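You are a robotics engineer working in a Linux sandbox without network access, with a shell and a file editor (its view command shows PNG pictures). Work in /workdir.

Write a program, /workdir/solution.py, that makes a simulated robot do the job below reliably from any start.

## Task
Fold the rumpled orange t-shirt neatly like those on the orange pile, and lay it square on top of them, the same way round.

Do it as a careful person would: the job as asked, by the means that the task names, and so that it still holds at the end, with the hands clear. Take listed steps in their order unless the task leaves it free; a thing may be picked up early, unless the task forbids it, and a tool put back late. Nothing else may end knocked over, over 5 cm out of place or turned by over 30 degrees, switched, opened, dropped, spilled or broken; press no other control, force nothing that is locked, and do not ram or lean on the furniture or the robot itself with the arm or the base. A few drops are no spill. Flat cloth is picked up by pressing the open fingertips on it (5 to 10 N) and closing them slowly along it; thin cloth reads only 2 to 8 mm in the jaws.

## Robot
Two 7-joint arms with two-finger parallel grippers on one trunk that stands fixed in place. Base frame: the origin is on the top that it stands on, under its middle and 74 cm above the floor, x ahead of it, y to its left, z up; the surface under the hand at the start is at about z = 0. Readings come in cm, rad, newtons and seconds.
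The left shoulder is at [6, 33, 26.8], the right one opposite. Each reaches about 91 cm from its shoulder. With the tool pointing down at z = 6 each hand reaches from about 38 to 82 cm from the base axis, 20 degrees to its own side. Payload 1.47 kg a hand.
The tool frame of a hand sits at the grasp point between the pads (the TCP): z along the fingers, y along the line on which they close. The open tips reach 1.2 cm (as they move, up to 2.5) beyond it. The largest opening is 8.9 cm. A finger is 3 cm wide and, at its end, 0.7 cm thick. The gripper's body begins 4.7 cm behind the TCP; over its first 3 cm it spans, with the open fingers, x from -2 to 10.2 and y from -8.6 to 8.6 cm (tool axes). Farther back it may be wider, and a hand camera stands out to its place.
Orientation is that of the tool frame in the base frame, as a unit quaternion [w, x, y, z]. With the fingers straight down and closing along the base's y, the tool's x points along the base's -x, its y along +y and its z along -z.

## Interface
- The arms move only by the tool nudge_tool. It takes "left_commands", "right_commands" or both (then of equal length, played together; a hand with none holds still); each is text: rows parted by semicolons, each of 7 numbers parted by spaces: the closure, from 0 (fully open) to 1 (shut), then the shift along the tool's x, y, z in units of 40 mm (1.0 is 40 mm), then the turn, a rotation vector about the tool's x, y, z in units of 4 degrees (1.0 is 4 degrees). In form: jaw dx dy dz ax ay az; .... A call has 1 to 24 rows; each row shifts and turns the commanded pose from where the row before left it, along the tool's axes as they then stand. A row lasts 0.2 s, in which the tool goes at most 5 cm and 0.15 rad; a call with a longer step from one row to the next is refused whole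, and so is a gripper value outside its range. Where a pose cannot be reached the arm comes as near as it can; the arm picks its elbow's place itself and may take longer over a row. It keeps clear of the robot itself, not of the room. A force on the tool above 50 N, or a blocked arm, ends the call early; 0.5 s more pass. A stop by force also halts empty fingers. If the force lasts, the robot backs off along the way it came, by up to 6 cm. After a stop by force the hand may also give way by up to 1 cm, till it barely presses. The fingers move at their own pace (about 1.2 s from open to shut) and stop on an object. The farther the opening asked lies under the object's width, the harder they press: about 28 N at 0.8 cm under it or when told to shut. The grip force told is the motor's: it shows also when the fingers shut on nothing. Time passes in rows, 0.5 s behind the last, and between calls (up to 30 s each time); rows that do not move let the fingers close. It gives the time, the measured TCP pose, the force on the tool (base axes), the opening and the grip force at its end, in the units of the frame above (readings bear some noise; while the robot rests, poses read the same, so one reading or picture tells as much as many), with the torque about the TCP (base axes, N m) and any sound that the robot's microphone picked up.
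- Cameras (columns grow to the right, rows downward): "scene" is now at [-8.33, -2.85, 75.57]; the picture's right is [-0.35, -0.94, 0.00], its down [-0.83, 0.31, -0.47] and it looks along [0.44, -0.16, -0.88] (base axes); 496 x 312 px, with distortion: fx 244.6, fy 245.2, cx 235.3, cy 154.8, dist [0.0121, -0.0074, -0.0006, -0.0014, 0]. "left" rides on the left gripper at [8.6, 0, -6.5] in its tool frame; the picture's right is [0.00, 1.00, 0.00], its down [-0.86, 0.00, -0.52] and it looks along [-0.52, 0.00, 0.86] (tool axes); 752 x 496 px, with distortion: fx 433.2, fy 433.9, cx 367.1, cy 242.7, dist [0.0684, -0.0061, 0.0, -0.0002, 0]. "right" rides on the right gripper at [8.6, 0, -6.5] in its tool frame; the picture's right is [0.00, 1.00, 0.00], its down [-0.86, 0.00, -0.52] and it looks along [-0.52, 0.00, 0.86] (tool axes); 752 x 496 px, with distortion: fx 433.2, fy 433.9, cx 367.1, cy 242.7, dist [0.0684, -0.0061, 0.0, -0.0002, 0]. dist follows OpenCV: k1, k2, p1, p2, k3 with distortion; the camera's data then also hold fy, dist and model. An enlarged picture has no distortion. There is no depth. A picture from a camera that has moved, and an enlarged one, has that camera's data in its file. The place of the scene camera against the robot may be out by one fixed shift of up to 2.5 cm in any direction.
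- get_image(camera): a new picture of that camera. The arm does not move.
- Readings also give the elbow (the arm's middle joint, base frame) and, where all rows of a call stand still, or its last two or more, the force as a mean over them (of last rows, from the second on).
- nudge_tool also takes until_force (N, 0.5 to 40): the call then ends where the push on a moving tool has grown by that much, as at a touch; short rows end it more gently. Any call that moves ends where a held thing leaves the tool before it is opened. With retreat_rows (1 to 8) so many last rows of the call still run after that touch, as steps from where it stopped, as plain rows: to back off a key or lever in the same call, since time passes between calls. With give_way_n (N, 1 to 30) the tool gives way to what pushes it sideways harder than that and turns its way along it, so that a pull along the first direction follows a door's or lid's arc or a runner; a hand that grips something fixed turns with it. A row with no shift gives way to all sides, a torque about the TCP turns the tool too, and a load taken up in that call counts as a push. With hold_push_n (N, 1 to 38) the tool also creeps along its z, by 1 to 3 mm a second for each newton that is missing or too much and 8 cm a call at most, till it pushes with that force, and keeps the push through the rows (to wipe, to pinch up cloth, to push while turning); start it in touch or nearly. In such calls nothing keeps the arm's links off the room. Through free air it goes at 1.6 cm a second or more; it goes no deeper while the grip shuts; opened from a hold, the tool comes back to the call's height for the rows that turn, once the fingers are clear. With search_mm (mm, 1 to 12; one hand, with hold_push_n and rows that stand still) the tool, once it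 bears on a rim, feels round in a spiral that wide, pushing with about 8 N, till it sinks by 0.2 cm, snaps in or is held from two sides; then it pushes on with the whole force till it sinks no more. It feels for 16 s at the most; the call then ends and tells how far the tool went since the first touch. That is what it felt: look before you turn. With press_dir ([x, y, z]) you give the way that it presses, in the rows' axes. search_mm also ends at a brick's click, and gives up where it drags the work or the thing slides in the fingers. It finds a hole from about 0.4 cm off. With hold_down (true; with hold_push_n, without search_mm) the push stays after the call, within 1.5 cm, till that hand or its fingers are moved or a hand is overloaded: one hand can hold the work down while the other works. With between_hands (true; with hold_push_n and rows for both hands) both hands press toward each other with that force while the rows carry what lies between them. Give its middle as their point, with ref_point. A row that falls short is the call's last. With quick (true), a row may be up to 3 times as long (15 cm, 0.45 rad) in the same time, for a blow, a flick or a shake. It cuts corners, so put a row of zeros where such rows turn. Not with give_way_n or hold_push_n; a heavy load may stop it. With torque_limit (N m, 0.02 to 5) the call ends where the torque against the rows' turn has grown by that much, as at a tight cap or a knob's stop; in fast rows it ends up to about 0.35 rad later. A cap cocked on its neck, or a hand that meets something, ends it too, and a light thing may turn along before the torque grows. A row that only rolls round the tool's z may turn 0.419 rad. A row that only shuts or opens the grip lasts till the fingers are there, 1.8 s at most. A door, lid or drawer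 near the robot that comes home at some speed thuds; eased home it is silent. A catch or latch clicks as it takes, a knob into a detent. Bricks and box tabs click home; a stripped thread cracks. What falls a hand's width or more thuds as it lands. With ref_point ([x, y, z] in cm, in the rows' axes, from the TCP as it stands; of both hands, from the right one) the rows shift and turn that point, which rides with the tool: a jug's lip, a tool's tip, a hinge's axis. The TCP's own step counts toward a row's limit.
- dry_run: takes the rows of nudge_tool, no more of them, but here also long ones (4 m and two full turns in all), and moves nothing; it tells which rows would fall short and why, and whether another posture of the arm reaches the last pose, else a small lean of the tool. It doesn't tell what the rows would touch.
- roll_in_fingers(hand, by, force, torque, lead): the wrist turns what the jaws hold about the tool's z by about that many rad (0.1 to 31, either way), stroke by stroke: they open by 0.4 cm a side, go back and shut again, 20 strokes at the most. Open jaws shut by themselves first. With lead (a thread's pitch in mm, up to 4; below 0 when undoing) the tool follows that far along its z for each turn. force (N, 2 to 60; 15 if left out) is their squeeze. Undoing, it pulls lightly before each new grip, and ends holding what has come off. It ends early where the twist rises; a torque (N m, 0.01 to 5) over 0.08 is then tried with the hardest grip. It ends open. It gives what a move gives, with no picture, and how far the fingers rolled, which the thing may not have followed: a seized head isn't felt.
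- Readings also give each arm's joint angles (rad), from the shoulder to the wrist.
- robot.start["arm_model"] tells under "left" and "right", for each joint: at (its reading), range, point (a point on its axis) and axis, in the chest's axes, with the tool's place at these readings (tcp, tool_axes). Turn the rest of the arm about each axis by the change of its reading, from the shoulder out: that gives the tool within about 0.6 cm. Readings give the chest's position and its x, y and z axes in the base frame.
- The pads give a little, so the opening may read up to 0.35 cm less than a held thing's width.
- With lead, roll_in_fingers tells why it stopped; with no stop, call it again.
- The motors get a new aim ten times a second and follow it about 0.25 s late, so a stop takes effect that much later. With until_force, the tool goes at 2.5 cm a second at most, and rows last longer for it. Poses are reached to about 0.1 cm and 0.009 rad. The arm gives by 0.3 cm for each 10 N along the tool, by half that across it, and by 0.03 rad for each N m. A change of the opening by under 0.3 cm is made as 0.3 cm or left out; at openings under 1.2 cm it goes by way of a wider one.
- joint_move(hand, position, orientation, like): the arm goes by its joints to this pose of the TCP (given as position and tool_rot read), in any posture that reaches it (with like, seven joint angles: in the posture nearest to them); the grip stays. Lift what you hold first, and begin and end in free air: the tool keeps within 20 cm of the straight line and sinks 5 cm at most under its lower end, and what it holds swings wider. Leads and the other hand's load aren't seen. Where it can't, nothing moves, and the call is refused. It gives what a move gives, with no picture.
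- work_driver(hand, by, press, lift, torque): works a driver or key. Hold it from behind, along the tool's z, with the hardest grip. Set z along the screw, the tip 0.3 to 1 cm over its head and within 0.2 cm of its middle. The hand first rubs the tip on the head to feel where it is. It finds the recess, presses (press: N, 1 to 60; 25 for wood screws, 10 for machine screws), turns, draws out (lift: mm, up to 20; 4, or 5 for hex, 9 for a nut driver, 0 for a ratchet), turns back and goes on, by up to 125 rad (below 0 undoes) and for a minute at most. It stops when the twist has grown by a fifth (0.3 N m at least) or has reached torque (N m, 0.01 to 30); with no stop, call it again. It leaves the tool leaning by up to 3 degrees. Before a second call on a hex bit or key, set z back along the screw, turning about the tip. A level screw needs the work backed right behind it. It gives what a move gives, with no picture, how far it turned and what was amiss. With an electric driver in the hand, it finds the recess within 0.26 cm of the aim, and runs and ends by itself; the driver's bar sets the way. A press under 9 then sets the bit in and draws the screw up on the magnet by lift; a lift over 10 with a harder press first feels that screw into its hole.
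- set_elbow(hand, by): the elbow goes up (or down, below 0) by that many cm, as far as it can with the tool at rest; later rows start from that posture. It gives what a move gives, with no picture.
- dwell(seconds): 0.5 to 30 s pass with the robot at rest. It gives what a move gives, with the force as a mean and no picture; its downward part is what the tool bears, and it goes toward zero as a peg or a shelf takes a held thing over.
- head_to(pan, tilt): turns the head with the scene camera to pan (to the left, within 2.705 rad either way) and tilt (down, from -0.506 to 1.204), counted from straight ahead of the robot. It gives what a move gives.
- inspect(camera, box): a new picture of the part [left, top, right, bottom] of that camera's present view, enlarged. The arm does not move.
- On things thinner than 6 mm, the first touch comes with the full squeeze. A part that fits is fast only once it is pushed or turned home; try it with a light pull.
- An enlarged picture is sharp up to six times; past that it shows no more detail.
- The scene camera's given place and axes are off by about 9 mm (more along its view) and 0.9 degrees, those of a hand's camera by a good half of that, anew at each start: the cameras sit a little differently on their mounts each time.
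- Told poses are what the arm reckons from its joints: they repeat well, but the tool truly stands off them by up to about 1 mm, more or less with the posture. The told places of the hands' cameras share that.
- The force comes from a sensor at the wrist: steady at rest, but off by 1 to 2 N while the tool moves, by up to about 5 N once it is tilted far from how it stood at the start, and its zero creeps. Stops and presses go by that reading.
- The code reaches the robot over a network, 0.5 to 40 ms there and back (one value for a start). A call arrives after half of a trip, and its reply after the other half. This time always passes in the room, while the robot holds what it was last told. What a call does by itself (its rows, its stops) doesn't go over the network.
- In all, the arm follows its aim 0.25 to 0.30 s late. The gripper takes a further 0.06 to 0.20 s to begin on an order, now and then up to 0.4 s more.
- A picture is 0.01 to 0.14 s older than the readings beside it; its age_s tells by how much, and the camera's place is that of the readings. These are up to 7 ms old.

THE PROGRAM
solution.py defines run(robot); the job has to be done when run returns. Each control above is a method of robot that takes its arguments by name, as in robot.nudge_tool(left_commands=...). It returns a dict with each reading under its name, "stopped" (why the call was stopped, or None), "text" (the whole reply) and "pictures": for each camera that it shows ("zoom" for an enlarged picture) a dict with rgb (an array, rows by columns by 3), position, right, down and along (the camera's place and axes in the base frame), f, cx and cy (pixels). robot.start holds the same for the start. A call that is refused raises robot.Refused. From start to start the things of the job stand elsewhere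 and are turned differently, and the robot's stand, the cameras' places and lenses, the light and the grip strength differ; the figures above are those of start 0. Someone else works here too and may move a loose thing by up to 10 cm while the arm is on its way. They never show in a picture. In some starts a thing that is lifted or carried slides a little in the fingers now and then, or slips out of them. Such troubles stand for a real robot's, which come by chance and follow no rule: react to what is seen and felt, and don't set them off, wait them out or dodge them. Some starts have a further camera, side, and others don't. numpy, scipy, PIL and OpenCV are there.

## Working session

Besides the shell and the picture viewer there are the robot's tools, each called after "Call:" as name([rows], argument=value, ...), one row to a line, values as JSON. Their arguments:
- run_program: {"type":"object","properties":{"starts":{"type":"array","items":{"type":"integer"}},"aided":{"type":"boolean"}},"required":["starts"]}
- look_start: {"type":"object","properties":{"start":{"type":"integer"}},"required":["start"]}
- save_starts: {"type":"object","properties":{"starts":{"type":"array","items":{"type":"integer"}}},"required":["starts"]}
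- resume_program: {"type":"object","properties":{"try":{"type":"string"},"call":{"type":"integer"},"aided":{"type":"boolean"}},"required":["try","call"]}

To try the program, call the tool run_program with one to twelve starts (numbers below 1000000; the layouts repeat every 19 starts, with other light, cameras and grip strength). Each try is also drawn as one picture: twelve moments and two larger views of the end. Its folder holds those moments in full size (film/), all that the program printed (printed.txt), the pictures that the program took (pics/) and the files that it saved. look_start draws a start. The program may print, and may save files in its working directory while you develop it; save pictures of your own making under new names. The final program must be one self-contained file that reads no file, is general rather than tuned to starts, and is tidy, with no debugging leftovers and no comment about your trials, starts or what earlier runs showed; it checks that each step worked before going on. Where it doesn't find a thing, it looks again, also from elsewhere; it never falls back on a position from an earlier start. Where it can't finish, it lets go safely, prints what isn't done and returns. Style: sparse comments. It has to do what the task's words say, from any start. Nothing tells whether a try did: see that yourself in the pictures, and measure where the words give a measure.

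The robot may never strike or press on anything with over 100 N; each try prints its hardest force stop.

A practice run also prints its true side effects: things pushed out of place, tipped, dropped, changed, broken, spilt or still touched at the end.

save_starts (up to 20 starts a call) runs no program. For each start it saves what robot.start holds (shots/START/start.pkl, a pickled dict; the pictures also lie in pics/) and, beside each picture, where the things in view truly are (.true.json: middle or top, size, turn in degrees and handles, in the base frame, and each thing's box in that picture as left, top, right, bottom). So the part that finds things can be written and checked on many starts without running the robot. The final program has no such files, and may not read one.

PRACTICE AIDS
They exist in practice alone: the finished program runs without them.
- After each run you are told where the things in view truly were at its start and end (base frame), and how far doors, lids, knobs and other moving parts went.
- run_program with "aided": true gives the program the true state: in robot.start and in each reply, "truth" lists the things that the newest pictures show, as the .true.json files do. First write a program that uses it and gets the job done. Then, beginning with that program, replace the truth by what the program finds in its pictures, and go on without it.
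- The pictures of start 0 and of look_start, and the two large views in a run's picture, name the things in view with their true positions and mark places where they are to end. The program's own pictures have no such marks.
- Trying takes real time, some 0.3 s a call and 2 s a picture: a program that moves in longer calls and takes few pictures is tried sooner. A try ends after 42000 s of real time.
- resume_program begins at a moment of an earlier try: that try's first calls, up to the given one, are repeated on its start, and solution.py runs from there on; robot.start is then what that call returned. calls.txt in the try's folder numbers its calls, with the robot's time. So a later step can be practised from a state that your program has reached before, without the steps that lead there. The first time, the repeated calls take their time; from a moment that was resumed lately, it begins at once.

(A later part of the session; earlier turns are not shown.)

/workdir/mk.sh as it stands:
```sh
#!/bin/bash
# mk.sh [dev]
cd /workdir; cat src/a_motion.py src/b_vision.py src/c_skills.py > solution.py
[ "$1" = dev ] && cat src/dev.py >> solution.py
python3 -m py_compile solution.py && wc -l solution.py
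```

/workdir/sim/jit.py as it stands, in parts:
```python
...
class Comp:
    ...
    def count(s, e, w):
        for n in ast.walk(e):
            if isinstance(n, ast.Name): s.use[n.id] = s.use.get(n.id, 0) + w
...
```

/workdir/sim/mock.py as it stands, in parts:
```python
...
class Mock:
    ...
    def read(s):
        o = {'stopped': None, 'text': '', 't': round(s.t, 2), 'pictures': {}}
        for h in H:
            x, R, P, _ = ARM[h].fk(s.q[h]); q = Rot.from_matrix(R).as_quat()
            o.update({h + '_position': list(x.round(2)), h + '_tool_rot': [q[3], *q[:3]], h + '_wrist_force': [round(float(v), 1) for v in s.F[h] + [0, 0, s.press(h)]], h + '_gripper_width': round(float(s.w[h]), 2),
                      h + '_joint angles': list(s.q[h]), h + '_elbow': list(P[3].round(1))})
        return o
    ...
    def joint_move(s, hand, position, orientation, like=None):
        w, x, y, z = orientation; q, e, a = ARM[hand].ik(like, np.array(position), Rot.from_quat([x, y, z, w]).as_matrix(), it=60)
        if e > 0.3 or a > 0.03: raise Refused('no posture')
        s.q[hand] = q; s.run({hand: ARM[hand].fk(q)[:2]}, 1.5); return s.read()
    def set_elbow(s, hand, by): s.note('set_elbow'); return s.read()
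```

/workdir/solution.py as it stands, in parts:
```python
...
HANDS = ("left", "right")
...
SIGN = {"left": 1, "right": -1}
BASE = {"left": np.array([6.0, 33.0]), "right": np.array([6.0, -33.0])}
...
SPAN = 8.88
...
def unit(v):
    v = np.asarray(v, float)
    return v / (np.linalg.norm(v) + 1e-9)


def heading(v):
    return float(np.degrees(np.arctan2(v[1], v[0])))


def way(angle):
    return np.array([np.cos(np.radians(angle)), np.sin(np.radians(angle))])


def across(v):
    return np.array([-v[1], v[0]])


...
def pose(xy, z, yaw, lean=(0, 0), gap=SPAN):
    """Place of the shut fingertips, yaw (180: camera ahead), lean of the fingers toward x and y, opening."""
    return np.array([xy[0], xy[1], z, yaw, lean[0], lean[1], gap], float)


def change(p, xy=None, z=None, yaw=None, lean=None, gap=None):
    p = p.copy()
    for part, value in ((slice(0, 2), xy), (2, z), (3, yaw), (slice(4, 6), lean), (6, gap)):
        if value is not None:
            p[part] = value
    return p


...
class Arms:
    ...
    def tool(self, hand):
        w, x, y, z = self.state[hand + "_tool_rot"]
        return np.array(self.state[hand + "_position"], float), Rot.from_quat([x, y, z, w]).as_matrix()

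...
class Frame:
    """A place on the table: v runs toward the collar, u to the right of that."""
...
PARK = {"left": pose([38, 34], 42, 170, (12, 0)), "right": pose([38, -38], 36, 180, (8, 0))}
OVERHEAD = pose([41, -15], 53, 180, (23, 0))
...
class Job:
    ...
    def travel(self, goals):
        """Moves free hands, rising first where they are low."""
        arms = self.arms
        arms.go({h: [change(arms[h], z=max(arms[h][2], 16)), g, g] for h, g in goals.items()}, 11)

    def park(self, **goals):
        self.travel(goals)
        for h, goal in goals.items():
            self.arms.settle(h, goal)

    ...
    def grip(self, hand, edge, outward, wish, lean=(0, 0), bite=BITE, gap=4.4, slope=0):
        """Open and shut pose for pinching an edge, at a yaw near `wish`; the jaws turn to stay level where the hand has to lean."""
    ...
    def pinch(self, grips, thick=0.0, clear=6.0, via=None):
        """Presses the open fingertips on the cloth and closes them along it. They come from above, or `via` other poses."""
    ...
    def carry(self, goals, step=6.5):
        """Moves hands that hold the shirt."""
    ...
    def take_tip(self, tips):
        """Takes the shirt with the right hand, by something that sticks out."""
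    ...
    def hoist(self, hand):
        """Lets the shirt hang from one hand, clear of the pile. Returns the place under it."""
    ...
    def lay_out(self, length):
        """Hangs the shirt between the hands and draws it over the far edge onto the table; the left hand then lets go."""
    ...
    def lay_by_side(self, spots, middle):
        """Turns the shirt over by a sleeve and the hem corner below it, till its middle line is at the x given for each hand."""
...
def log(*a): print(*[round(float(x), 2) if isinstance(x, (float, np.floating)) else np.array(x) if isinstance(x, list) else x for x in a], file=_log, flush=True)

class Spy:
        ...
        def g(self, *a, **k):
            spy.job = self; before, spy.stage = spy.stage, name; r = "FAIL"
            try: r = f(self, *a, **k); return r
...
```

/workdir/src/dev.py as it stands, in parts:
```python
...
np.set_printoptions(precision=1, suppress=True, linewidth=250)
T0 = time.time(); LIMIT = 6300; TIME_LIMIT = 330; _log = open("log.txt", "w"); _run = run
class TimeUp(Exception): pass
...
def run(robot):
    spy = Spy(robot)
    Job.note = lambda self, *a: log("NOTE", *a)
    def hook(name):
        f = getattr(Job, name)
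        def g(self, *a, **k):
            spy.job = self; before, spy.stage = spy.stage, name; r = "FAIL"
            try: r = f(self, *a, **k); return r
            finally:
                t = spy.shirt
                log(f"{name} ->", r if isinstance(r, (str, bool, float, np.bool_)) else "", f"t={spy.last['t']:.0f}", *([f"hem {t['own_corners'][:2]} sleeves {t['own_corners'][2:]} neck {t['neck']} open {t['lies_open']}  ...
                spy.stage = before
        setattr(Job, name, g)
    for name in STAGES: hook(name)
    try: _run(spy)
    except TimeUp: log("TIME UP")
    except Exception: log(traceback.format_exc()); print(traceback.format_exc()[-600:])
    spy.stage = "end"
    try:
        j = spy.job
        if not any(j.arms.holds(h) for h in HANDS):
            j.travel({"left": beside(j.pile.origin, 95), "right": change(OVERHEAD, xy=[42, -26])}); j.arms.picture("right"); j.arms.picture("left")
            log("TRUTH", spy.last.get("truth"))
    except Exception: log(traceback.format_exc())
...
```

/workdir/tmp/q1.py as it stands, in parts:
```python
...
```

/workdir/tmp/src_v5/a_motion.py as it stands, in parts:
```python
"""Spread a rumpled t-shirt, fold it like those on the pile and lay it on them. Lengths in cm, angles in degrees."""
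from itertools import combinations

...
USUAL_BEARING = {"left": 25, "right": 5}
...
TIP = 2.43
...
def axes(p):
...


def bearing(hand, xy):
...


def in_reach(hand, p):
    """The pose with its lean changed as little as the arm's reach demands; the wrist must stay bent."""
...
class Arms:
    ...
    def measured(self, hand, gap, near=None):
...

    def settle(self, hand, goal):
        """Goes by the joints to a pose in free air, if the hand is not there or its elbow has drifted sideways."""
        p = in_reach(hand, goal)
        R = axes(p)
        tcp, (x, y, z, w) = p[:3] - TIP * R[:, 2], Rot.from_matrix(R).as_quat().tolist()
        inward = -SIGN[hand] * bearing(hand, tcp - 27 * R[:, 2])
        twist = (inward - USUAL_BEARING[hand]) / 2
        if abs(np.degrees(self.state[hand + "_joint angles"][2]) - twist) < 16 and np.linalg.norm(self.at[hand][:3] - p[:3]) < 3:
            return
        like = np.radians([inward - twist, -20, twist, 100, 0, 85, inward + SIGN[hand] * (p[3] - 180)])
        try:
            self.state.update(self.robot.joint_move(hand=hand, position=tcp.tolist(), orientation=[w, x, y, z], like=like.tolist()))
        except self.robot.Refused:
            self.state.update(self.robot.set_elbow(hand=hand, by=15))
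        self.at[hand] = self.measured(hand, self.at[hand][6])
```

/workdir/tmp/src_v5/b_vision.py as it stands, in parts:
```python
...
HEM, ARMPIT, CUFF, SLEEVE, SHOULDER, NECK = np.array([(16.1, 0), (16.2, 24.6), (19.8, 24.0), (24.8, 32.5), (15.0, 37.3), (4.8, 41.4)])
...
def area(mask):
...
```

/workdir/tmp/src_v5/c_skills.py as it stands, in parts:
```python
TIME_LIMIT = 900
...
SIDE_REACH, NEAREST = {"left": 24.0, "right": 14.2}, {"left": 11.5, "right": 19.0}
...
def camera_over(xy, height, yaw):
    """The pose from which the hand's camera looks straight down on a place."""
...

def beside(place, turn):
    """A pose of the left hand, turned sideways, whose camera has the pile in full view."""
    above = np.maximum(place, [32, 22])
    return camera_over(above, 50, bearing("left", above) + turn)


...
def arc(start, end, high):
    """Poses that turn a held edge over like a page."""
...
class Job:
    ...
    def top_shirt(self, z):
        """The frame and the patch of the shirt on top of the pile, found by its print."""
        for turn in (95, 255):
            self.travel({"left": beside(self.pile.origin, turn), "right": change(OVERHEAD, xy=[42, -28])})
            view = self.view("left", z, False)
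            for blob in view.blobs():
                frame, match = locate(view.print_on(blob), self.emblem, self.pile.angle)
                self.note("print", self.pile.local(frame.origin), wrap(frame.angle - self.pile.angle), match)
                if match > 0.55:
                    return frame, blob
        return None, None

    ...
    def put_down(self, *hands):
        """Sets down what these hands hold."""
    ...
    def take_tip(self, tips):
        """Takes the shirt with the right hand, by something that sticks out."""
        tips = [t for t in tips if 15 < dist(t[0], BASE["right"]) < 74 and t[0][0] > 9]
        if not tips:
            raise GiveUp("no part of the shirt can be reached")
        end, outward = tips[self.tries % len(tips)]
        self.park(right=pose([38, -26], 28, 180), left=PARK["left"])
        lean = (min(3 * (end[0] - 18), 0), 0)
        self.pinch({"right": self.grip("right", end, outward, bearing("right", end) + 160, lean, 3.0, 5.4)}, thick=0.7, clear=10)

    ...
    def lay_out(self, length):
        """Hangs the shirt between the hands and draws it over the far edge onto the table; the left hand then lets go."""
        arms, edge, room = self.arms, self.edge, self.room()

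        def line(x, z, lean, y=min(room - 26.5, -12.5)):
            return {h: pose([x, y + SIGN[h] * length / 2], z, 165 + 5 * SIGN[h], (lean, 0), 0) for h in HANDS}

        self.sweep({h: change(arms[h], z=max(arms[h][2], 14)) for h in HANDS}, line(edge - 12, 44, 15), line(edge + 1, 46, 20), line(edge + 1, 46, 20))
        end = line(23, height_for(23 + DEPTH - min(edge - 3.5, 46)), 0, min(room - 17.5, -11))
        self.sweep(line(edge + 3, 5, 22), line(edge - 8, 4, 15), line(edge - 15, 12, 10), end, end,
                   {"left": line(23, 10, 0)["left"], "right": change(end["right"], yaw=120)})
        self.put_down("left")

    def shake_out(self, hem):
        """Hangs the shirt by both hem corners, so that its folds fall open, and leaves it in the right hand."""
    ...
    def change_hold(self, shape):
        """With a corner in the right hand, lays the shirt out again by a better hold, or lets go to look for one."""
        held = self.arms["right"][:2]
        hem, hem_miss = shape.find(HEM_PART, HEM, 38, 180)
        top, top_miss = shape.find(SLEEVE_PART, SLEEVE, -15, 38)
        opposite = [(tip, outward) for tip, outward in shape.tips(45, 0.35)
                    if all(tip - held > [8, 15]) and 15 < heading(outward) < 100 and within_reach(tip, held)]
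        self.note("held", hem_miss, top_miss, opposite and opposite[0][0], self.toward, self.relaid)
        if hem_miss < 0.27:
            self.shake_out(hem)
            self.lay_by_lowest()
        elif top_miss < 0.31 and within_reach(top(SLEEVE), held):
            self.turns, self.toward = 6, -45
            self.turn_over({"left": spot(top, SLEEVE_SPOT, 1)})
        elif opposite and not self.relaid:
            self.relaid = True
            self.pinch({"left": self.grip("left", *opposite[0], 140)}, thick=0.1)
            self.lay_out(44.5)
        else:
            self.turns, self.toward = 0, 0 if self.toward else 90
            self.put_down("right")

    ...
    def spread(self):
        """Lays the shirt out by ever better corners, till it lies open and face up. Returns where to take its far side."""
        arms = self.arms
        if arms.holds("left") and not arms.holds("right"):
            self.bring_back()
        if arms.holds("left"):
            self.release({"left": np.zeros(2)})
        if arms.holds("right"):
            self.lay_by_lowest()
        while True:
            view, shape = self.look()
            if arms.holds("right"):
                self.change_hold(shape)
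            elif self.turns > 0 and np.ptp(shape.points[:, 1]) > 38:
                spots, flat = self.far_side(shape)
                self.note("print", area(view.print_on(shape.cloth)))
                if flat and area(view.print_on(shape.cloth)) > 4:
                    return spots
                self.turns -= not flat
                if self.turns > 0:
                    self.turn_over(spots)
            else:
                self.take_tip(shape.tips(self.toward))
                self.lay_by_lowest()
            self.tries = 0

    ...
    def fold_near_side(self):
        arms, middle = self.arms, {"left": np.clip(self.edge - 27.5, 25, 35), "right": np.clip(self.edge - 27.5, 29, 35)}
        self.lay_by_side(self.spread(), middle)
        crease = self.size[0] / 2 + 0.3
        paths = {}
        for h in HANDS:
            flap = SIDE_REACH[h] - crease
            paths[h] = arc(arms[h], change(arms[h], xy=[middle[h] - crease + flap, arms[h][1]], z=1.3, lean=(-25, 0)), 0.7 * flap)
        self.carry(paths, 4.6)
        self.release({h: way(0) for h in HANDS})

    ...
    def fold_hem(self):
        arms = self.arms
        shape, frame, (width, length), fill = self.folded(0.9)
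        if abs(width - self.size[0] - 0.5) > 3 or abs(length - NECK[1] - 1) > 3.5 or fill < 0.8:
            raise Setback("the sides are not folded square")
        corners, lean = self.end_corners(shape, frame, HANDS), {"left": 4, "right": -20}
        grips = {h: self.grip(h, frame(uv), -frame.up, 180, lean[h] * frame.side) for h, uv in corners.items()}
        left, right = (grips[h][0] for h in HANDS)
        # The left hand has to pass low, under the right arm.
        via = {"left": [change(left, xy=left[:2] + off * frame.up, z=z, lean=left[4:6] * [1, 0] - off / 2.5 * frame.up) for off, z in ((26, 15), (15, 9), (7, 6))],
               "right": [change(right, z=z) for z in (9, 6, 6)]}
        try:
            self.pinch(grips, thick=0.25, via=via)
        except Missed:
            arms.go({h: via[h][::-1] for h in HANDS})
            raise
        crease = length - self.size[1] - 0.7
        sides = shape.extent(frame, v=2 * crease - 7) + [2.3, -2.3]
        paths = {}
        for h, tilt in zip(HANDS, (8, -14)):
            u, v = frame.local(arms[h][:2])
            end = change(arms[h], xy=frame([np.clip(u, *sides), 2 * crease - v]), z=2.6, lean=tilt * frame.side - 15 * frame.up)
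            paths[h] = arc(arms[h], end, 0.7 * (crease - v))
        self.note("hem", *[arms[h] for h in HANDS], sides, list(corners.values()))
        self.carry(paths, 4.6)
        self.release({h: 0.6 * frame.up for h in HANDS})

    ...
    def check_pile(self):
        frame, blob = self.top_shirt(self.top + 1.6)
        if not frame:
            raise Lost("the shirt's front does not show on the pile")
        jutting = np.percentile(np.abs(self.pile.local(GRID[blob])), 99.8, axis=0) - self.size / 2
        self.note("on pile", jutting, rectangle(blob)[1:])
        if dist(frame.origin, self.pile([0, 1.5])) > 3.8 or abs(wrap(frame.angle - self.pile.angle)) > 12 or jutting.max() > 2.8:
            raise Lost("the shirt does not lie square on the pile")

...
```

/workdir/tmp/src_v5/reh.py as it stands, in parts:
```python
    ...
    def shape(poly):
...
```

```bash
cd /workdir; cat > src/t2.py <<'EOF'

def test(robot):
    job = Job(robot); arms = job.arms; robot.job = job; robot.cam = None
    job.pile = Frame((33, 32), 190); job.size = np.array([18.9, 22.9]); job.top = 6.2; job.edge = 57.5
    go = arms.go
    def safe(goals, *a, **k):
        goals = {h: [change(p, z=max(p[2], 12 if p[1] > -18 else 3), gap=SPAN) for p in (g if isinstance(g, list) else [g])] for h, g in goals.items()}
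        return go(goals, *a, **k)
    arms.go = safe
    def swivel(hand):
        tcp, R = arms.tool(hand); wrist = tcp - 27 * R[:, 2]
        return across(unit(wrist[:2] - BASE[hand])) @ (np.array(arms.state[hand + "_elbow"][:2]) - BASE[hand])
    def rep(tag):
        log("REP", tag, *[f"{h} sw {swivel(h):.1f} elbow {np.array(arms.state[h + '_elbow'])} q {np.array(arms.state[h + '_joint angles'])}" for h in HANDS], "t", arms.state["t"])
    def up(h, by=15):
        try:
            out = robot.set_elbow(hand=h, by=by); arms.state.update(out); rep("UP " + h); log("   TXT", out["text"][:300].replace("\n", " | "))
        except robot.Refused as e: log("refused", e)
    job.pinch = lambda grips, **k: arms.go({h: [change(arms[h], z=max(arms[h][2], 10)), change(g[0], z=12), change(g[0], z=0.5)] for h, g in grips.items()}, 9)
    def lowest():
        start, end = job.hoist("right"), np.array([25, -44]); back = unit(start - end); rep("hoist")
        low, watch = pose(end, 17, heading(back) + 90, (0, 0), 0), pose(start + [1, 0] - 7 * back, 38, 180, (18, 0))
        job.carry({"right": [(arms["right"] + low) / 2, low, low], "left": [PARK["left"], (PARK["left"] + watch) / 2, watch]}, 6); rep("low")
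        job.pinch({"left": job.grip("left", end + 40 * back, back, heading(back) + 90)})
        job.lay_out(47); rep("laid")
    def side(both):
        spots = {"left": (np.array([55., -3]), way(0))}
        if both: spots["right"] = (np.array([46., -35]), way(0))
        job.lay_by_side(spots, dict.fromkeys(HANDS, 29)); rep("side")
    job.park(left=PARK["left"], right=OVERHEAD); rep("start")
    for i in range(2):
        job.take_tip([(np.array([23., -1]), way(120))]); rep("tip")
        lowest()
        if i: up("right")
        job.park(left=change(OVERHEAD, xy=[42, -10])); rep("look")
        job.pinch({h: job.grip(h, np.array([45., -14 + SIGN[h] * 15]), way(SIGN[h] * 90), 180) for h in HANDS})
        lowest(); up("right", 15 if i else 8); up("left")
        job.park(left=change(OVERHEAD, xy=[42, -10])); rep("look")
        side(False); up("right", 25); up("left", 25)
        job.travel({"left": PARK["left"], "right": OVERHEAD}); rep("overhead")
        for k in range(2):
            side(True); job.travel({"left": PARK["left"], "right": OVERHEAD}); rep("overhead")
        up("left"); up("right")
_run = test
EOF
./mk.sh dev; cat src/t2.py >> solution.py; python3 -m py_compile solution.py
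```

```text
1088 solution.py
```

Call:
run_program(starts=[4], aided=true)

```text
start 4: the program ran to its end; ended at 186 s after 72 calls; force stops 0; side effects: none; picture: runs/016_start4/film.png
truly, at the start (base frame, cm): orange t-shirt middle [31.0, 2.2, 2.6], its own corners (two of the hem, then the upper outer ends) [[29.3, 3.0, 0.1], [32.2, -3.1, 0.1], [34.0, -6.9, 0.5], [25.1, 10.1, 0.1]], the middle of its top edge [30.0, -9.3, 0.1], 24% lying open; folded orange t-shirt middle [33.6, 31.8, 5.2], turned 103.0 degrees; folded orange t-shirt middle [33.0, 32.0, 3.1], turned 104.0 degrees; folded orange t-shirt middle [32.6, 31.1, 1.0], turned 102.0 degrees
truly, at the end (base frame, cm): orange t-shirt middle [31.0, 2.2, 2.6], its own corners (two of the hem, then the upper outer ends) [[29.3, 3.0, 0.1], [32.2, -3.1, 0.1], [34.0, -6.9, 0.5], [25.1, 10.1, 0.1]], the middle of its top edge [30.0, -9.3, 0.1], 24% lying open; folded orange t-shirt middle [33.6, 31.8, 5.2], turned 103.0 degrees; folded orange t-shirt middle [33.0, 32.0, 3.1], turned 104.0 degrees; folded orange t-shirt middle [32.6, 31.1, 1.0], turned 102.0 degrees
```

```bash
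cd /workdir; grep -E "REP|TXT|refused|Trace|Error" runs/016_start4/log.txt | cut -c1-260
```

```text
REP start left sw 1.4 elbow [-7.5 33.8 53.3] q [ 0.  -0.6 -0.   2.  -0.   1.5 -0.2] right sw 2.3 elbow [ -0.2 -34.8  55.9] q [ 0.4 -0.4  0.1  1.6 -0.1  1.6  0.5] t 3.2
REP tip left sw 1.3 elbow [-7.5 33.8 53.3] q [ 0.  -0.6 -0.   2.  -0.   1.5 -0.2] right sw 2.6 elbow [  2.8 -33.4  56.4] q [ 0.7 -0.3  0.3  2.5  0.1  0.8  0.5] t 6.6
REP hoist left sw 1.2 elbow [-7.3 33.8 53.4] q [ 0.  -0.6 -0.   2.  -0.   1.5 -0.2] right sw -1.0 elbow [ 14.4 -25.6  54.4] q [ 0.6  0.2  0.3  1.  -0.2  1.6  0.6] t 9.2
REP low left sw -0.7 elbow [ 8.3 29.5 56.3] q [ 0.1 -0.1  0.7  1.7 -0.2  1.3  0.8] right sw -13.4 elbow [-15.5 -36.2  47.1] q [ 0.  -1.  -0.5  2.8 -0.4  1.3  0.3] t 13.5
REP laid left sw -10.0 elbow [-8.5 35.3 52.7] q [ 0.3 -0.7  0.6  2.8  0.4  1.   0.4] right sw -2.6 elbow [-13.  -33.9  49.7] q [ 0.  -0.9 -0.1  2.9 -0.1  1.3  1. ] t 23.1
REP look left sw -0.3 elbow [11.  23.5 54.6] q [ 1.2  0.2 -0.1  1.  -0.3  1.6  1. ] right sw -2.6 elbow [-13.  -33.9  49.7] q [ 0.  -0.9 -0.1  2.9 -0.1  1.3  1. ] t 27.2
REP hoist left sw 13.3 elbow [-4.4 46.  51.5] q [ 0.8 -0.8 -0.4  2.  -0.4  1.6  0.2] right sw -0.8 elbow [ 13.7 -25.8  54.6] q [ 0.6  0.2  0.2  1.  -0.2  1.5  0.2] t 32.1
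REP low left sw 0.1 elbow [ 9.  30.  56.3] q [ 0.9 -0.  -0.1  1.7 -0.2  1.3  0.8] right sw -13.5 elbow [-15.6 -36.   47.1] q [ 0.  -1.  -0.5  2.8 -0.4  1.3  0.3] t 35.7
REP laid left sw 1.0 elbow [-0.3 42.8 54.2] q [ 1.  -0.6 -0.1  2.8 -0.   0.9  0.8] right sw -2.1 elbow [-12.9 -33.3  49.8] q [-0.  -0.9 -0.1  2.9 -0.1  1.3  1. ] t 45.8
REP UP right left sw 1.0 elbow [-0.3 42.8 54.2] q [ 1.  -0.6 -0.1  2.8 -0.   0.9  0.8] right sw -2.1 elbow [-12.9 -33.3  49.8] q [-0.  -0.9 -0.1  2.9 -0.1  1.3  1. ] t 46.6
   TXT t: 46.6 | left_position: [22.94, 11.01, 14.54] | left_tool_rot: [0.0, 0.996, -0.088, 0.0] | left_wrist_force: [0.5, 0.2, -0.1] | left_moment: [-0.04, 0.07, 0.0] | left_gripper_width: 8.88 | left_grasp_force: 0.0 | left_joint angles: [0.972, -0.579, -0.0
REP UP left left sw 1.0 elbow [-0.3 42.8 54.2] q [ 1.  -0.6 -0.1  2.8 -0.   0.9  0.8] right sw -2.1 elbow [-12.9 -33.3  49.8] q [-0.  -0.9 -0.1  2.9 -0.1  1.3  1. ] t 47.5
   TXT t: 47.5 | left_position: [22.94, 11.01, 14.54] | left_tool_rot: [0.0, 0.996, -0.088, 0.0] | left_wrist_force: [0.3, 0.4, 0.0] | left_moment: [-0.06, 0.04, 0.01] | left_gripper_width: 8.88 | left_grasp_force: 0.0 | left_joint angles: [0.972, -0.579, -0.0
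REP look left sw 0.6 elbow [11.8 24.  54.6] q [ 0.9  0.2  0.2  1.  -0.4  1.6  1. ] right sw -2.1 elbow [-12.9 -33.3  49.8] q [-0.  -0.9 -0.1  2.9 -0.1  1.3  1. ] t 49.6
REP side left sw -1.1 elbow [ 2.4 37.8 56. ] q [ 1.  -0.4  0.1  2.7  0.4  1.  -0.7] right sw 5.8 elbow [-11.1 -35.3  51. ] q [ 0.2 -0.8  0.3  3.   0.2  1.2  1.9] t 59.8
REP UP right left sw -1.1 elbow [ 2.4 37.8 56. ] q [ 1.  -0.4  0.1  2.7  0.4  1.  -0.7] right sw 1.6 elbow [ -9.4 -39.1  51.6] q [ 0.4 -0.8  0.1  3.   0.1  1.2  2. ] t 60.8
   TXT t: 60.8 | left_position: [12.48, 3.85, 14.28] | left_tool_rot: [-0.108, -0.698, 0.7, 0.11] | left_wrist_force: [0.1, 0.2, -0.6] | left_moment: [-0.02, 0.04, 0.01] | left_gripper_width: 8.88 | left_grasp_force: 0.2 | left_joint angles: [1.038, -0.377, 0.
REP UP left left sw -1.1 elbow [ 2.4 37.8 56. ] q [ 1.  -0.4  0.1  2.7  0.4  1.  -0.7] right sw 1.6 elbow [ -9.4 -39.1  51.6] q [ 0.4 -0.8  0.1  3.   0.1  1.2  2. ] t 61.6
   TXT t: 61.6 | left_position: [12.48, 3.85, 14.28] | left_tool_rot: [-0.108, -0.698, 0.7, 0.11] | left_wrist_force: [0.1, 0.1, -0.7] | left_moment: [-0.02, 0.04, 0.0] | left_gripper_width: 8.88 | left_grasp_force: 0.0 | left_joint angles: [1.038, -0.375, 0.1
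REP overhead left sw 6.7 elbow [-7.  39.1 52.9] q [ 0.4 -0.7 -0.2  2.  -0.2  1.6 -0. ] right sw -1.4 elbow [  2.  -37.8  55.9] q [ 0.8 -0.4 -0.1  1.6 -0.3  1.6  0.6] t 64.5
REP side left sw 0.8 elbow [ 4.1 38.7 56. ] q [ 1.2 -0.4 -0.   2.7  0.3  1.  -0.6] right sw -2.9 elbow [ -7.6 -43.2  51.2] q [ 0.6 -0.8 -0.1  3.  -0.1  1.2  2.1] t 75.9
REP overhead left sw 9.0 elbow [-6.3 41.6 52.5] q [ 0.5 -0.7 -0.3  2.  -0.2  1.6  0. ] right sw -4.1 elbow [  4.2 -39.6  55.8] q [ 1.1 -0.4 -0.3  1.6 -0.4  1.7  0.7] t 78.0
REP side left sw 2.7 elbow [ 5.7 39.6 55.8] q [ 1.4 -0.4 -0.2  2.7  0.3  1.  -0.5] right sw -7.4 elbow [ -5.2 -47.1  50.5] q [ 0.8 -0.8 -0.4  3.  -0.3  1.2  2.3] t 86.9
REP overhead left sw 11.5 elbow [-5.  44.1 52.1] q [ 0.7 -0.7 -0.4  2.  -0.3  1.6  0.1] right sw -7.1 elbow [  6.8 -41.3  55.4] q [ 1.4 -0.4 -0.5  1.5 -0.5  1.7  0.8] t 89.0
REP UP left left sw 9.4 elbow [-5.8 42.  52.6] q [ 0.5 -0.7 -0.3  2.  -0.3  1.6  0.1] right sw -7.0 elbow [  6.7 -41.3  55.4] q [ 1.4 -0.4 -0.5  1.6 -0.5  1.7  0.8] t 90.0
   TXT t: 90.0 | left_position: [37.76, 33.89, 44.21] | left_tool_rot: [-0.008, 0.991, -0.088, 0.099] | left_wrist_force: [0.6, 0.4, 0.3] | left_moment: [-0.07, 0.09, 0.0] | left_gripper_width: 8.88 | left_grasp_force: 0.0 | left_joint angles: [0.538, -0.686, 
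REP UP right left sw 9.4 elbow [-5.8 42.  52.6] q [ 0.5 -0.7 -0.3  2.  -0.3  1.6  0.1] right sw -3.7 elbow [  4.  -39.2  55.8] q [ 1.  -0.4 -0.3  1.6 -0.4  1.7  0.7] t 91.1
   TXT t: 91.1 | left_position: [37.77, 33.9, 44.21] | left_tool_rot: [-0.008, 0.991, -0.088, 0.099] | left_wrist_force: [0.2, 0.5, 0.0] | left_moment: [-0.07, 0.04, -0.01] | left_gripper_width: 8.88 | left_grasp_force: 0.1 | left_joint angles: [0.539, -0.686,
REP tip left sw 9.4 elbow [-6.1 42.  52.4] q [ 0.5 -0.7 -0.3  2.  -0.3  1.6  0.1] right sw 12.8 elbow [ -5.9 -28.1  53.7] q [-0.  -0.5  1.1  2.5  0.6  1.   0.1] t 97.5
REP hoist left sw 9.5 elbow [-6.4 42.1 52.3] q [ 0.5 -0.7 -0.3  2.  -0.3  1.6  0.1] right sw -4.8 elbow [ 17.4 -27.8  53.8] q [ 0.   0.3  1.2  1.  -0.6  1.6  0.8] t 100.8
REP low left sw -0.1 elbow [ 8.7 30.  56.3] q [ 0.6 -0.   0.2  1.7 -0.2  1.3  0.8] right sw 0.1 elbow [-10.3 -23.5  49.9] q [-0.5 -0.9  0.   2.8  0.   1.3 -0.1] t 105.1
REP laid left sw -2.8 elbow [-3.1 40.2 54.2] q [ 0.7 -0.6  0.2  2.8  0.1  0.9  0.7] right sw 10.6 elbow [-10.9 -20.9  48.1] q [-0.5 -0.9  0.4  2.9  0.3  1.4  0.7] t 115.2
REP UP right left sw -2.9 elbow [-3.1 40.2 54.2] q [ 0.7 -0.6  0.2  2.8  0.1  0.9  0.7] right sw 3.0 elbow [-12.5 -28.4  49.6] q [-0.2 -0.9  0.1  2.9  0.1  1.3  0.9] t 116.3
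   TXT t: 116.3 | left_position: [23.12, 10.88, 14.38] | left_tool_rot: [-0.001, 0.996, -0.085, 0.003] | left_wrist_force: [0.4, -0.2, 0.1] | left_moment: [0.03, 0.06, 0.0] | left_gripper_width: 8.88 | left_grasp_force: 0.0 | left_joint angles: [0.749, -0.574,
REP look left sw 1.6 elbow [12.8 24.2 54.4] q [ 0.7  0.2  0.4  1.  -0.5  1.6  1. ] right sw 3.0 elbow [-12.5 -28.4  49.6] q [-0.2 -0.9  0.1  2.9  0.1  1.3  0.9] t 118.3
REP hoist left sw 5.2 elbow [-7.1 37.7 53.1] q [ 0.3 -0.7 -0.2  2.  -0.1  1.5 -0.1] right sw -1.8 elbow [ 15.  -25.9  54.3] q [ 0.4  0.2  0.5  0.9 -0.3  1.6  0.2] t 123.4
REP low left sw -0.3 elbow [ 8.8 29.7 56.3] q [ 0.4 -0.   0.4  1.7 -0.2  1.3  0.8] right sw -6.5 elbow [-13.1 -29.4  49.3] q [-0.3 -0.9 -0.2  2.8 -0.2  1.3  0.1] t 127.7
REP laid left sw -6.2 elbow [-5.8 38.1 53.6] q [ 0.6 -0.6  0.4  2.8  0.3  0.9  0.5] right sw 3.8 elbow [-12.3 -27.6  49.6] q [-0.2 -0.9  0.2  2.9  0.1  1.3  0.9] t 137.0
REP UP right left sw -6.3 elbow [-5.9 38.1 53.6] q [ 0.6 -0.6  0.4  2.8  0.3  0.9  0.5] right sw 3.8 elbow [-12.3 -27.6  49.6] q [-0.2 -0.9  0.2  2.9  0.1  1.3  0.9] t 137.9
   TXT t: 137.9 | left_position: [23.03, 11.02, 14.41] | left_tool_rot: [0.001, 0.996, -0.089, 0.001] | left_wrist_force: [0.2, -0.6, -0.2] | left_moment: [0.09, 0.03, 0.01] | left_gripper_width: 8.88 | left_grasp_force: 0.0 | left_joint angles: [0.555, -0.611
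REP UP left left sw -2.7 elbow [-3.2 40.4 54.1] q [ 0.8 -0.6  0.2  2.8  0.1  0.9  0.6] right sw 3.8 elbow [-12.3 -27.6  49.6] q [-0.2 -0.9  0.2  2.9  0.1  1.3  0.9] t 138.9
   TXT t: 138.9 | left_position: [23.02, 11.01, 14.4] | left_tool_rot: [0.001, 0.996, -0.089, 0.001] | left_wrist_force: [0.5, -0.1, -0.2] | left_moment: [0.02, 0.07, 0.01] | left_gripper_width: 8.88 | left_grasp_force: 0.1 | left_joint angles: [0.75, -0.581, 
REP look left sw 1.6 elbow [12.9 24.  54.3] q [ 0.7  0.2  0.4  1.  -0.5  1.7  1. ] right sw 3.8 elbow [-12.3 -27.6  49.6] q [-0.2 -0.9  0.2  2.9  0.1  1.3  0.9] t 140.9
REP side left sw -3.8 elbow [-0.  36.6 55.7] q [ 0.8 -0.4  0.4  2.7  0.5  1.1 -0.7] right sw 11.4 elbow [-13.2 -30.1  49.3] q [-0.  -0.9  0.5  3.   0.4  1.3  1.7] t 150.2
REP UP right left sw -3.8 elbow [-0.  36.6 55.7] q [ 0.8 -0.4  0.4  2.7  0.5  1.1 -0.7] right sw 11.1 elbow [-13.2 -30.4  49.4] q [ 0.  -0.9  0.5  3.   0.4  1.3  1.7] t 151.4
   TXT t: 151.4 | left_position: [12.3, 3.78, 14.26] | left_tool_rot: [-0.111, -0.698, 0.699, 0.11] | left_wrist_force: [-0.1, 0.0, -0.2] | left_moment: [0.02, -0.01, 0.0] | left_gripper_width: 8.88 | left_grasp_force: 0.0 | left_joint angles: [0.808, -0.396, 
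REP UP left left sw -3.8 elbow [-0.  36.6 55.7] q [ 0.8 -0.4  0.4  2.7  0.5  1.1 -0.7] right sw 11.1 elbow [-13.2 -30.4  49.4] q [ 0.  -0.9  0.5  3.   0.4  1.3  1.7] t 152.3
   TXT t: 152.3 | left_position: [12.3, 3.78, 14.26] | left_tool_rot: [-0.111, -0.698, 0.699, 0.11] | left_wrist_force: [-0.1, 0.1, -0.2] | left_moment: [-0.01, 0.0, 0.01] | left_gripper_width: 8.88 | left_grasp_force: 0.1 | left_joint angles: [0.808, -0.396, 
REP overhead left sw 2.5 elbow [-7.4 35.1 53.3] q [ 0.1 -0.6 -0.1  2.  -0.1  1.5 -0.1] right sw 3.8 elbow [ -1.  -33.6  55.7] q [ 0.3 -0.4  0.2  1.6 -0.1  1.6  0.5] t 155.2
REP side left sw -1.8 elbow [ 1.8 37.4 56. ] q [ 1.  -0.4  0.2  2.7  0.4  1.  -0.7] right sw 6.1 elbow [-11.1 -34.9  51.1] q [ 0.2 -0.8  0.3  3.   0.2  1.2  1.9] t 166.4
REP overhead left sw 5.1 elbow [-7.1 37.6 53.1] q [ 0.3 -0.7 -0.2  2.  -0.1  1.5 -0.1] right sw 1.3 elbow [  0.4 -35.7  55.9] q [ 0.5 -0.4  0.1  1.6 -0.2  1.6  0.6] t 169.3
REP side left sw 0.2 elbow [ 3.7 38.1 56. ] q [ 1.2 -0.4  0.   2.7  0.3  1.  -0.6] right sw 1.5 elbow [ -9.4 -39.2  51.5] q [ 0.4 -0.8  0.1  3.   0.1  1.2  2. ] t 179.1
REP overhead left sw 8.3 elbow [-6.6 40.8 52.6] q [ 0.5 -0.7 -0.3  2.  -0.2  1.6  0. ] right sw -1.6 elbow [  2.2 -37.9  55.9] q [ 0.8 -0.4 -0.1  1.6 -0.3  1.6  0.6] t 182.0
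REP UP left left sw 3.8 elbow [-7.3 36.3 53.2] q [ 0.2 -0.7 -0.1  2.  -0.1  1.5 -0.1] right sw -1.6 elbow [  2.2 -37.9  55.9] q [ 0.8 -0.4 -0.1  1.6 -0.3  1.6  0.6] t 183.0
   TXT t: 183.0 | left_position: [37.42, 33.97, 44.44] | left_tool_rot: [-0.009, 0.991, -0.087, 0.104] | left_wrist_force: [0.0, -0.3, -0.5] | left_moment: [0.03, -0.02, 0.02] | left_gripper_width: 8.88 | left_grasp_force: 0.0 | left_joint angles: [0.194, -0.6
REP UP right left sw 3.8 elbow [-7.4 36.3 53.2] q [ 0.2 -0.7 -0.1  2.  -0.1  1.5 -0.1] right sw -1.6 elbow [  2.2 -37.9  55.9] q [ 0.8 -0.4 -0.1  1.6 -0.3  1.6  0.6] t 183.8
   TXT t: 183.8 | left_position: [37.41, 33.99, 44.46] | left_tool_rot: [-0.009, 0.991, -0.087, 0.104] | left_wrist_force: [0.2, -0.3, 0.0] | left_moment: [0.04, 0.02, 0.02] | left_gripper_width: 8.88 | left_grasp_force: 0.1 | left_joint angles: [0.194, -0.656
Traceback (most recent call last):
AttributeError: Can't get local object 'test.<locals>.<lambda>'
```

```bash
cd /workdir; grep -n -B1 "joint" runs/016_start4/log.txt | grep "#" | sed -E 's/F\[[^]]*\] w[0-9.]+//g' | cut -c1-220; cat tmp/q3.py; cd tmp; python3 q3.py 2>&1 | tail -60 | cut -c1-200
```

```text
16-   #9 nudge7 t=25.1 r=55 l[40.8 -9.8 55.2]  q[ 0.3  0.3  1.1  1.  -0.7  1.7  1.1] r[ 23.4 -34.6  16.2]  q[ 0.  -0.9 -0.1  2.9 -0.1  1.3  1. ] 
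17:   #10 joint1 t=27.2 r=60 l[40.9 -9.7 55.2]  q[ 1.2  0.2 -0.1  1.  -0.3  1.6  1. ] r[ 23.4 -34.6  16.2]  q[ 0.  -0.9 -0.1  2.9 -0.1  1.3  1. ] 
70-   #36 nudge5 t=93.4 r=207 l[37.5 34.  44.3]  q[ 0.5 -0.7 -0.3  2.  -0.3  1.6  0.1] r[ 37.9 -26.   30.6]  q[ 1.  -0.6 -0.6  2.3 -0.3  1.4  0.5] 
71:   #37 joint1 t=95.7 r=211 l[37.5 34.  44.3]  q[ 0.5 -0.7 -0.3  2.  -0.3  1.6  0.1] r[ 38.  -26.   30.4]  q[-0.4 -0.6  0.4  2.3  0.2  1.4 -0. ] 
from q1 import *
n=0
for f in sorted(glob.glob('/workdir/runs/015*/log.txt')):
    C=calls(f)
    for a,c in zip(C,C[1:]):
        if c['kind'].startswith('joint'):
            d={h:np.abs(c[h][1]-a[h][1]).max() for h in ('left','right')}; h=max(d,key=d.get)
            if d[h]<0.15: print(f.split('/')[-2][4:],c['n'],'NONE dt %.1f'%(c['t']-a['t']),*[f"{k[0]}{c[k][0].round()} {c[k][1][:3]}" for k in d])
            else: print(f.split('/')[-2][4:],c['n'],h[0],'dt %.1f'%(c['t']-a['t']),c[h][0].round(),a[h][1][:3],'->',c[h][1][:3])
start18 40 l dt 2.7 [ 41. -10.  55.] [0.4 0.3 0.9] -> [ 1.2  0.2 -0.1]
start18 49 l dt 2.0 [38. 34. 44.] [ 1.  -0.8 -0.5] -> [-0.1 -0.6  0. ]
start18 59 l dt 2.2 [ 41. -10.  55.] [0.3 0.3 1.1] -> [ 1.2  0.2 -0.1]
start18 126 l dt 1.5 [ 41. -10.  55.] [0.6 0.2 0.6] -> [ 1.2  0.2 -0.1]
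start18 153 l dt 2.0 [38. 34. 44.] [ 1.1 -0.9 -0.5] -> [-0.1 -0.6  0. ]
start19 2 l dt 1.2 [41. 25. 50.] [-0.1 -0.6  0.2] -> [ 0.3 -0.6 -0. ]
start19 59 r dt 1.6 [ 40. -15.  55.] [-0.5 -0.6  0.6] -> [ 0.3 -0.4  0.2]
start19 100 l dt 1.7 [ 41. -10.  55.] [0.5 0.3 0.7] -> [ 1.2  0.2 -0.2]
start19 122 NONE dt 0.8 l[ 41. -10.  55.] [ 1.2  0.2 -0.2] r[ 23. -36.  16.] [-0.2 -0.9  0.1]
start19 141 NONE dt 0.8 l[ 41. -10.  55.] [ 1.1  0.2 -0.1] r[ 24. -35.  16.] [-0.3 -0.9  0.2]
start3 58 l dt 1.7 [ 41. -10.  55.] [0.5 0.3 0.7] -> [ 1.2  0.2 -0.1]
start3 69 NONE dt 0.9 l[37. 34. 44.] [ 0.5 -0.7 -0.3] r[ 38. -26.  30.] [-0.3 -0.6  0.4]
start3 104 l dt 1.7 [ 41. -10.  55.] [0.5 0.2 0.7] -> [ 1.2  0.2 -0.1]
start3 114 r dt 3.7 [ 40. -15.  55.] [-1.6  0.5  2.6] -> [ 0.4 -0.4  0.1]
start3 139 l dt 4.6 [38. 34. 44.] [ 2.3  0.7 -2.7] -> [-0.1 -0.6  0. ]
start3 161 r dt 1.3 [ 38. -38.  38.] [ 0.8 -0.8 -0.6] -> [ 0.3 -0.7 -0.3]
start33 84 l dt 1.7 [ 41. -10.  55.] [0.6 0.2 0.7] -> [ 1.2  0.2 -0.1]
start33 89 r dt 1.6 [ 40. -15.  55.] [-0.4 -0.5  0.6] -> [ 0.3 -0.4  0.2]
start33 120 NONE dt 0.8 l[ 41. -10.  55.] [ 1.1  0.2 -0.1] r[ 24. -34.  19.] [-0.2 -0.9  0.1]
start33 152 NONE dt 0.8 l[ 41. -10.  55.] [ 1.1  0.2 -0.1] r[ 24. -34.  19.] [-0.4 -0.9  0.2]
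start33 211 l dt 2.3 [38. 34. 44.] [ 1.1 -0.9 -0.5] -> [-0.1 -0.6  0. ]
start33 242 l dt 2.4 [ 41. -10.  55.] [0.3 0.3 1.1] -> [ 1.2  0.2 -0.1]
start36 25 NONE dt 0.9 l[38. 34. 44.] [ 0.1 -0.6 -0. ] r[ 38. -26.  30.] [-0.4 -0.6  0.4]
start36 41 l dt 2.2 [ 41. -10.  55.] [0.3 0.4 1.2] -> [ 1.2  0.2 -0.1]
start36 50 l dt 2.0 [38. 34. 44.] [ 1.  -0.9 -0.5] -> [-0.1 -0.6  0. ]
start36 61 l dt 3.4 [ 41. -10.  55.] [-1.2 -0.4  1.7] -> [ 1.2  0.2 -0.1]
start36 70 r dt 2.4 [ 40. -15.  55.] [-0.4 -0.6  0.6] -> [ 0.3 -0.4  0.2]
start36 89 l dt 1.7 [ 41. -10.  55.] [0.6 0.2 0.7] -> [ 1.2  0.2 -0.1]
start36 99 NONE dt 0.8 l[ 41. -10.  55.] [ 1.1  0.2 -0.1] r[ 23. -36.  16.] [-0.1 -0.9 -0.1]
start36 118 NONE dt 0.8 l[ 41. -10.  55.] [ 1.1  0.2 -0.1] r[ 24. -38.  16.] [-0.1 -0.9 -0.1]
start36 154 l dt 2.9 [37. 34. 44.] [ 1.2 -0.9 -0.6] -> [-0.1 -0.6  0. ]
start5 57 l dt 1.6 [ 41. -10.  55.] [0.6 0.2 0.6] -> [ 1.2  0.2 -0.2]
start5 82 l dt 4.8 [38. 34. 44.] [ 2.   0.9 -2.6] -> [-0.1 -0.6  0. ]
start5 83 r dt 1.5 [ 40. -15.  55.] [ 0.9 -0.4 -0.2] -> [ 0.3 -0.4  0.2]
start5 100 r dt 1.1 [ 40. -15.  55.] [ 0.7 -0.4 -0. ] -> [ 0.3 -0.4  0.2]
start5 122 r dt 2.0 [ 38. -38.  38.] [ 0.8 -0.8 -0.6] -> [ 0.3 -0.7 -0.3]
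```

```bash
cd /workdir; python3 - <<'EOF'
import re
def sub(f,a,b):
    s=open(f).read(); assert s.count(a)==1,(f,a,s.count(a)); open(f,'w').write(s.replace(a,b))
A,C='src/a_motion.py','src/c_skills.py'
s=open(A).read()
i=s.index('    def settle(')
s=s[:i]+'''    def twisted(self, hand):
        """Whether the elbow has drifted sideways."""
        return abs(self.state[hand + "_joint angles"][2]) > 0.33

    def raise_elbow(self, hand):
        for _ in range(2):
            if self.twisted(hand):
                with suppress(self.robot.Refused):
                    self.state.update(self.robot.set_elbow(hand=hand, by=15))

    def settle(self, hand, goal):
        """Goes by the joints to a pose in free air, if the hand is not there or its arm is twisted."""
        p = in_reach(hand, goal)
        if not self.twisted(hand) and np.linalg.norm(self.at[hand][:3] - p[:3]) < 3:
            return
        R = axes(p)
        tcp, (x, y, z, w) = p[:3] - TIP * R[:, 2], Rot.from_matrix(R).as_quat().tolist()
        inward = -SIGN[hand] * bearing(hand, tcp - 27 * R[:, 2])
        twist = (inward - USUAL_BEARING[hand]) / 2
        like = np.radians([inward - twist, -20, twist, 100, 0, 85, inward + SIGN[hand] * (p[3] - 180)])
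        try:
            self.state.update(self.robot.joint_move(hand=hand, position=tcp.tolist(), orientation=[w, x, y, z], like=like.tolist()))
        except self.robot.Refused:
            self.raise_elbow(hand)
        self.at[hand] = self.measured(hand, self.at[hand][6])
'''
s=s.replace('from itertools import combinations','from contextlib import suppress\nfrom itertools import combinations')
open(A,'w').write(s)
sub(C,'self.park(right=pose([38, -26], 28, 180), left=PARK["left"])','self.travel({"right": pose([38, -26], 28, 180), "left": PARK["left"]})')
sub(C,'''change(end["right"], yaw=120)})
        self.put_down("left")
''','''change(end["right"], yaw=120)})
        self.put_down("left")
        arms.raise_elbow("right")
''')
sub(C,'np.ptp(shape.points[:, 1]) > 38','area(shape.cloth) > 550')
sub(C,'''        crease = self.size[0] / 2 + 0.3
        paths = {}
        for h in HANDS:
            flap = SIDE_REACH[h] - crease
            paths[h] = arc(arms[h], change(arms[h], xy=[middle[h] - crease + flap, arms[h][1]]''','''        # A sleeve that hangs over the far edge holds the shoulders back.
        middle["left"] += 1.3 * np.clip(middle["left"] + SLEEVE[0] - self.edge, 0, 3)
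        crease = self.size[0] / 2 + 0.3
        paths = {}
        for h in HANDS:
            flap = SIDE_REACH[h] - crease
            paths[h] = arc(arms[h], change(arms[h], xy=[middle[h] - crease + flap, arms[h][1]]''')
sub(C,'crease = length - self.size[1] - 0.7','crease = length - self.size[1] - 1.2')
sub(C,'if hem_miss < 0.27:','if hem_miss < 0.35:')
sub(C,'''def beside(place, turn):''','''def beside(place, turn, height=50):''')
sub(C,'return camera_over(above, 50, bearing','return camera_over(above, height, bearing')
sub(C,'beside(self.pile.origin, turn), "right"','beside(self.pile.origin, turn, 56), "right"')
sub(C,'self.top_shirt(self.top + 1.6)','self.top_shirt(self.top + 2.2)')
sub('src/dev.py','LIMIT = 6300; TIME_LIMIT = 330','LIMIT = 8000; TIME_LIMIT = 420')
sub('src/dev.py','beside(j.pile.origin, 95)','beside(j.pile.origin, 95, 56)')
EOF
./mk.sh dev; cat sim/flat.sh
```

```text
1102 solution.py
#!/bin/bash
# flat.sh start x y : mock run from a flat shirt
export SUB=$'self.tries = self.turns = 0=>self.tries = 0\n        self.turns = 7'
cd /workdir/sim; timeout ${T:-75} python3 go.py $1 "flat=(($2,$3),${5:-90},1)" > ../tmp/o$1.txt 2>&1; cut -c1-190 ../tmp/o$1.txt | head -${4:-36}
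```

```bash
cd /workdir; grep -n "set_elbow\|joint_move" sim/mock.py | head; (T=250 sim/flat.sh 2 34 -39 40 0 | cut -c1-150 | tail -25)
```

```text
203:    def joint_move(s, hand, position, orientation, like=None):
207:    def set_elbow(s, hand, by): s.note('set_elbow'); return s.read()
 [ 8.1  0.1]]
t=61 fold_hem - - x4823
  t=63 print [0.  0.1] 0.0 0.89
  t=65 folded [36.3 -8.9] 86.57 [22.1 23.9] 0.85
t=71 pinch (10,17 spread w1.21) (-9,16 spread w0.98) x7568
t=79 stack - - x5507
  t=81 print [ 9.4 -4.9] -10.5 0.04
  t=84 print [-0.1 -0.4] -9.0 0.14
  t=84 SETBACK the shirt's front does not show on the pile
t=94 pinch (-15,33 spread w0.47) - x6310
t=101 bring_back - - x8746
t=114 pinch - (23,32 w0.34) x8618
t=114 take_tip - (23,32 w0.34) x8618
t=125 pinch (-16,8 spread w0.37) (23,32 w0.34) x5155
t=134 lay_out - (23,32 w0.34) x7064
  t=137 held 0.55 0.4 [] 90 False
t=151 pinch - (19,27 w0.34) x7411
t=151 take_tip - (19,27 w0.34) x7411
t=162 pinch (-19,17 spread w0.38) (19,27 w0.34) x6078
t=172 lay_out - (19,27 w0.34) x6941
  t=173 held 0.63 0.96 [] 0 False
t=187 pinch - (-21,27 spread w0.34) x8137
t=187 take_tip - (-21,27 spread w0.34) x8137
t=198 pinch (23,31 w0.34) (-21,27 spread w0.34) x4094
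t=207 lay_out - (-21,27 spread w0.34) x4775
```

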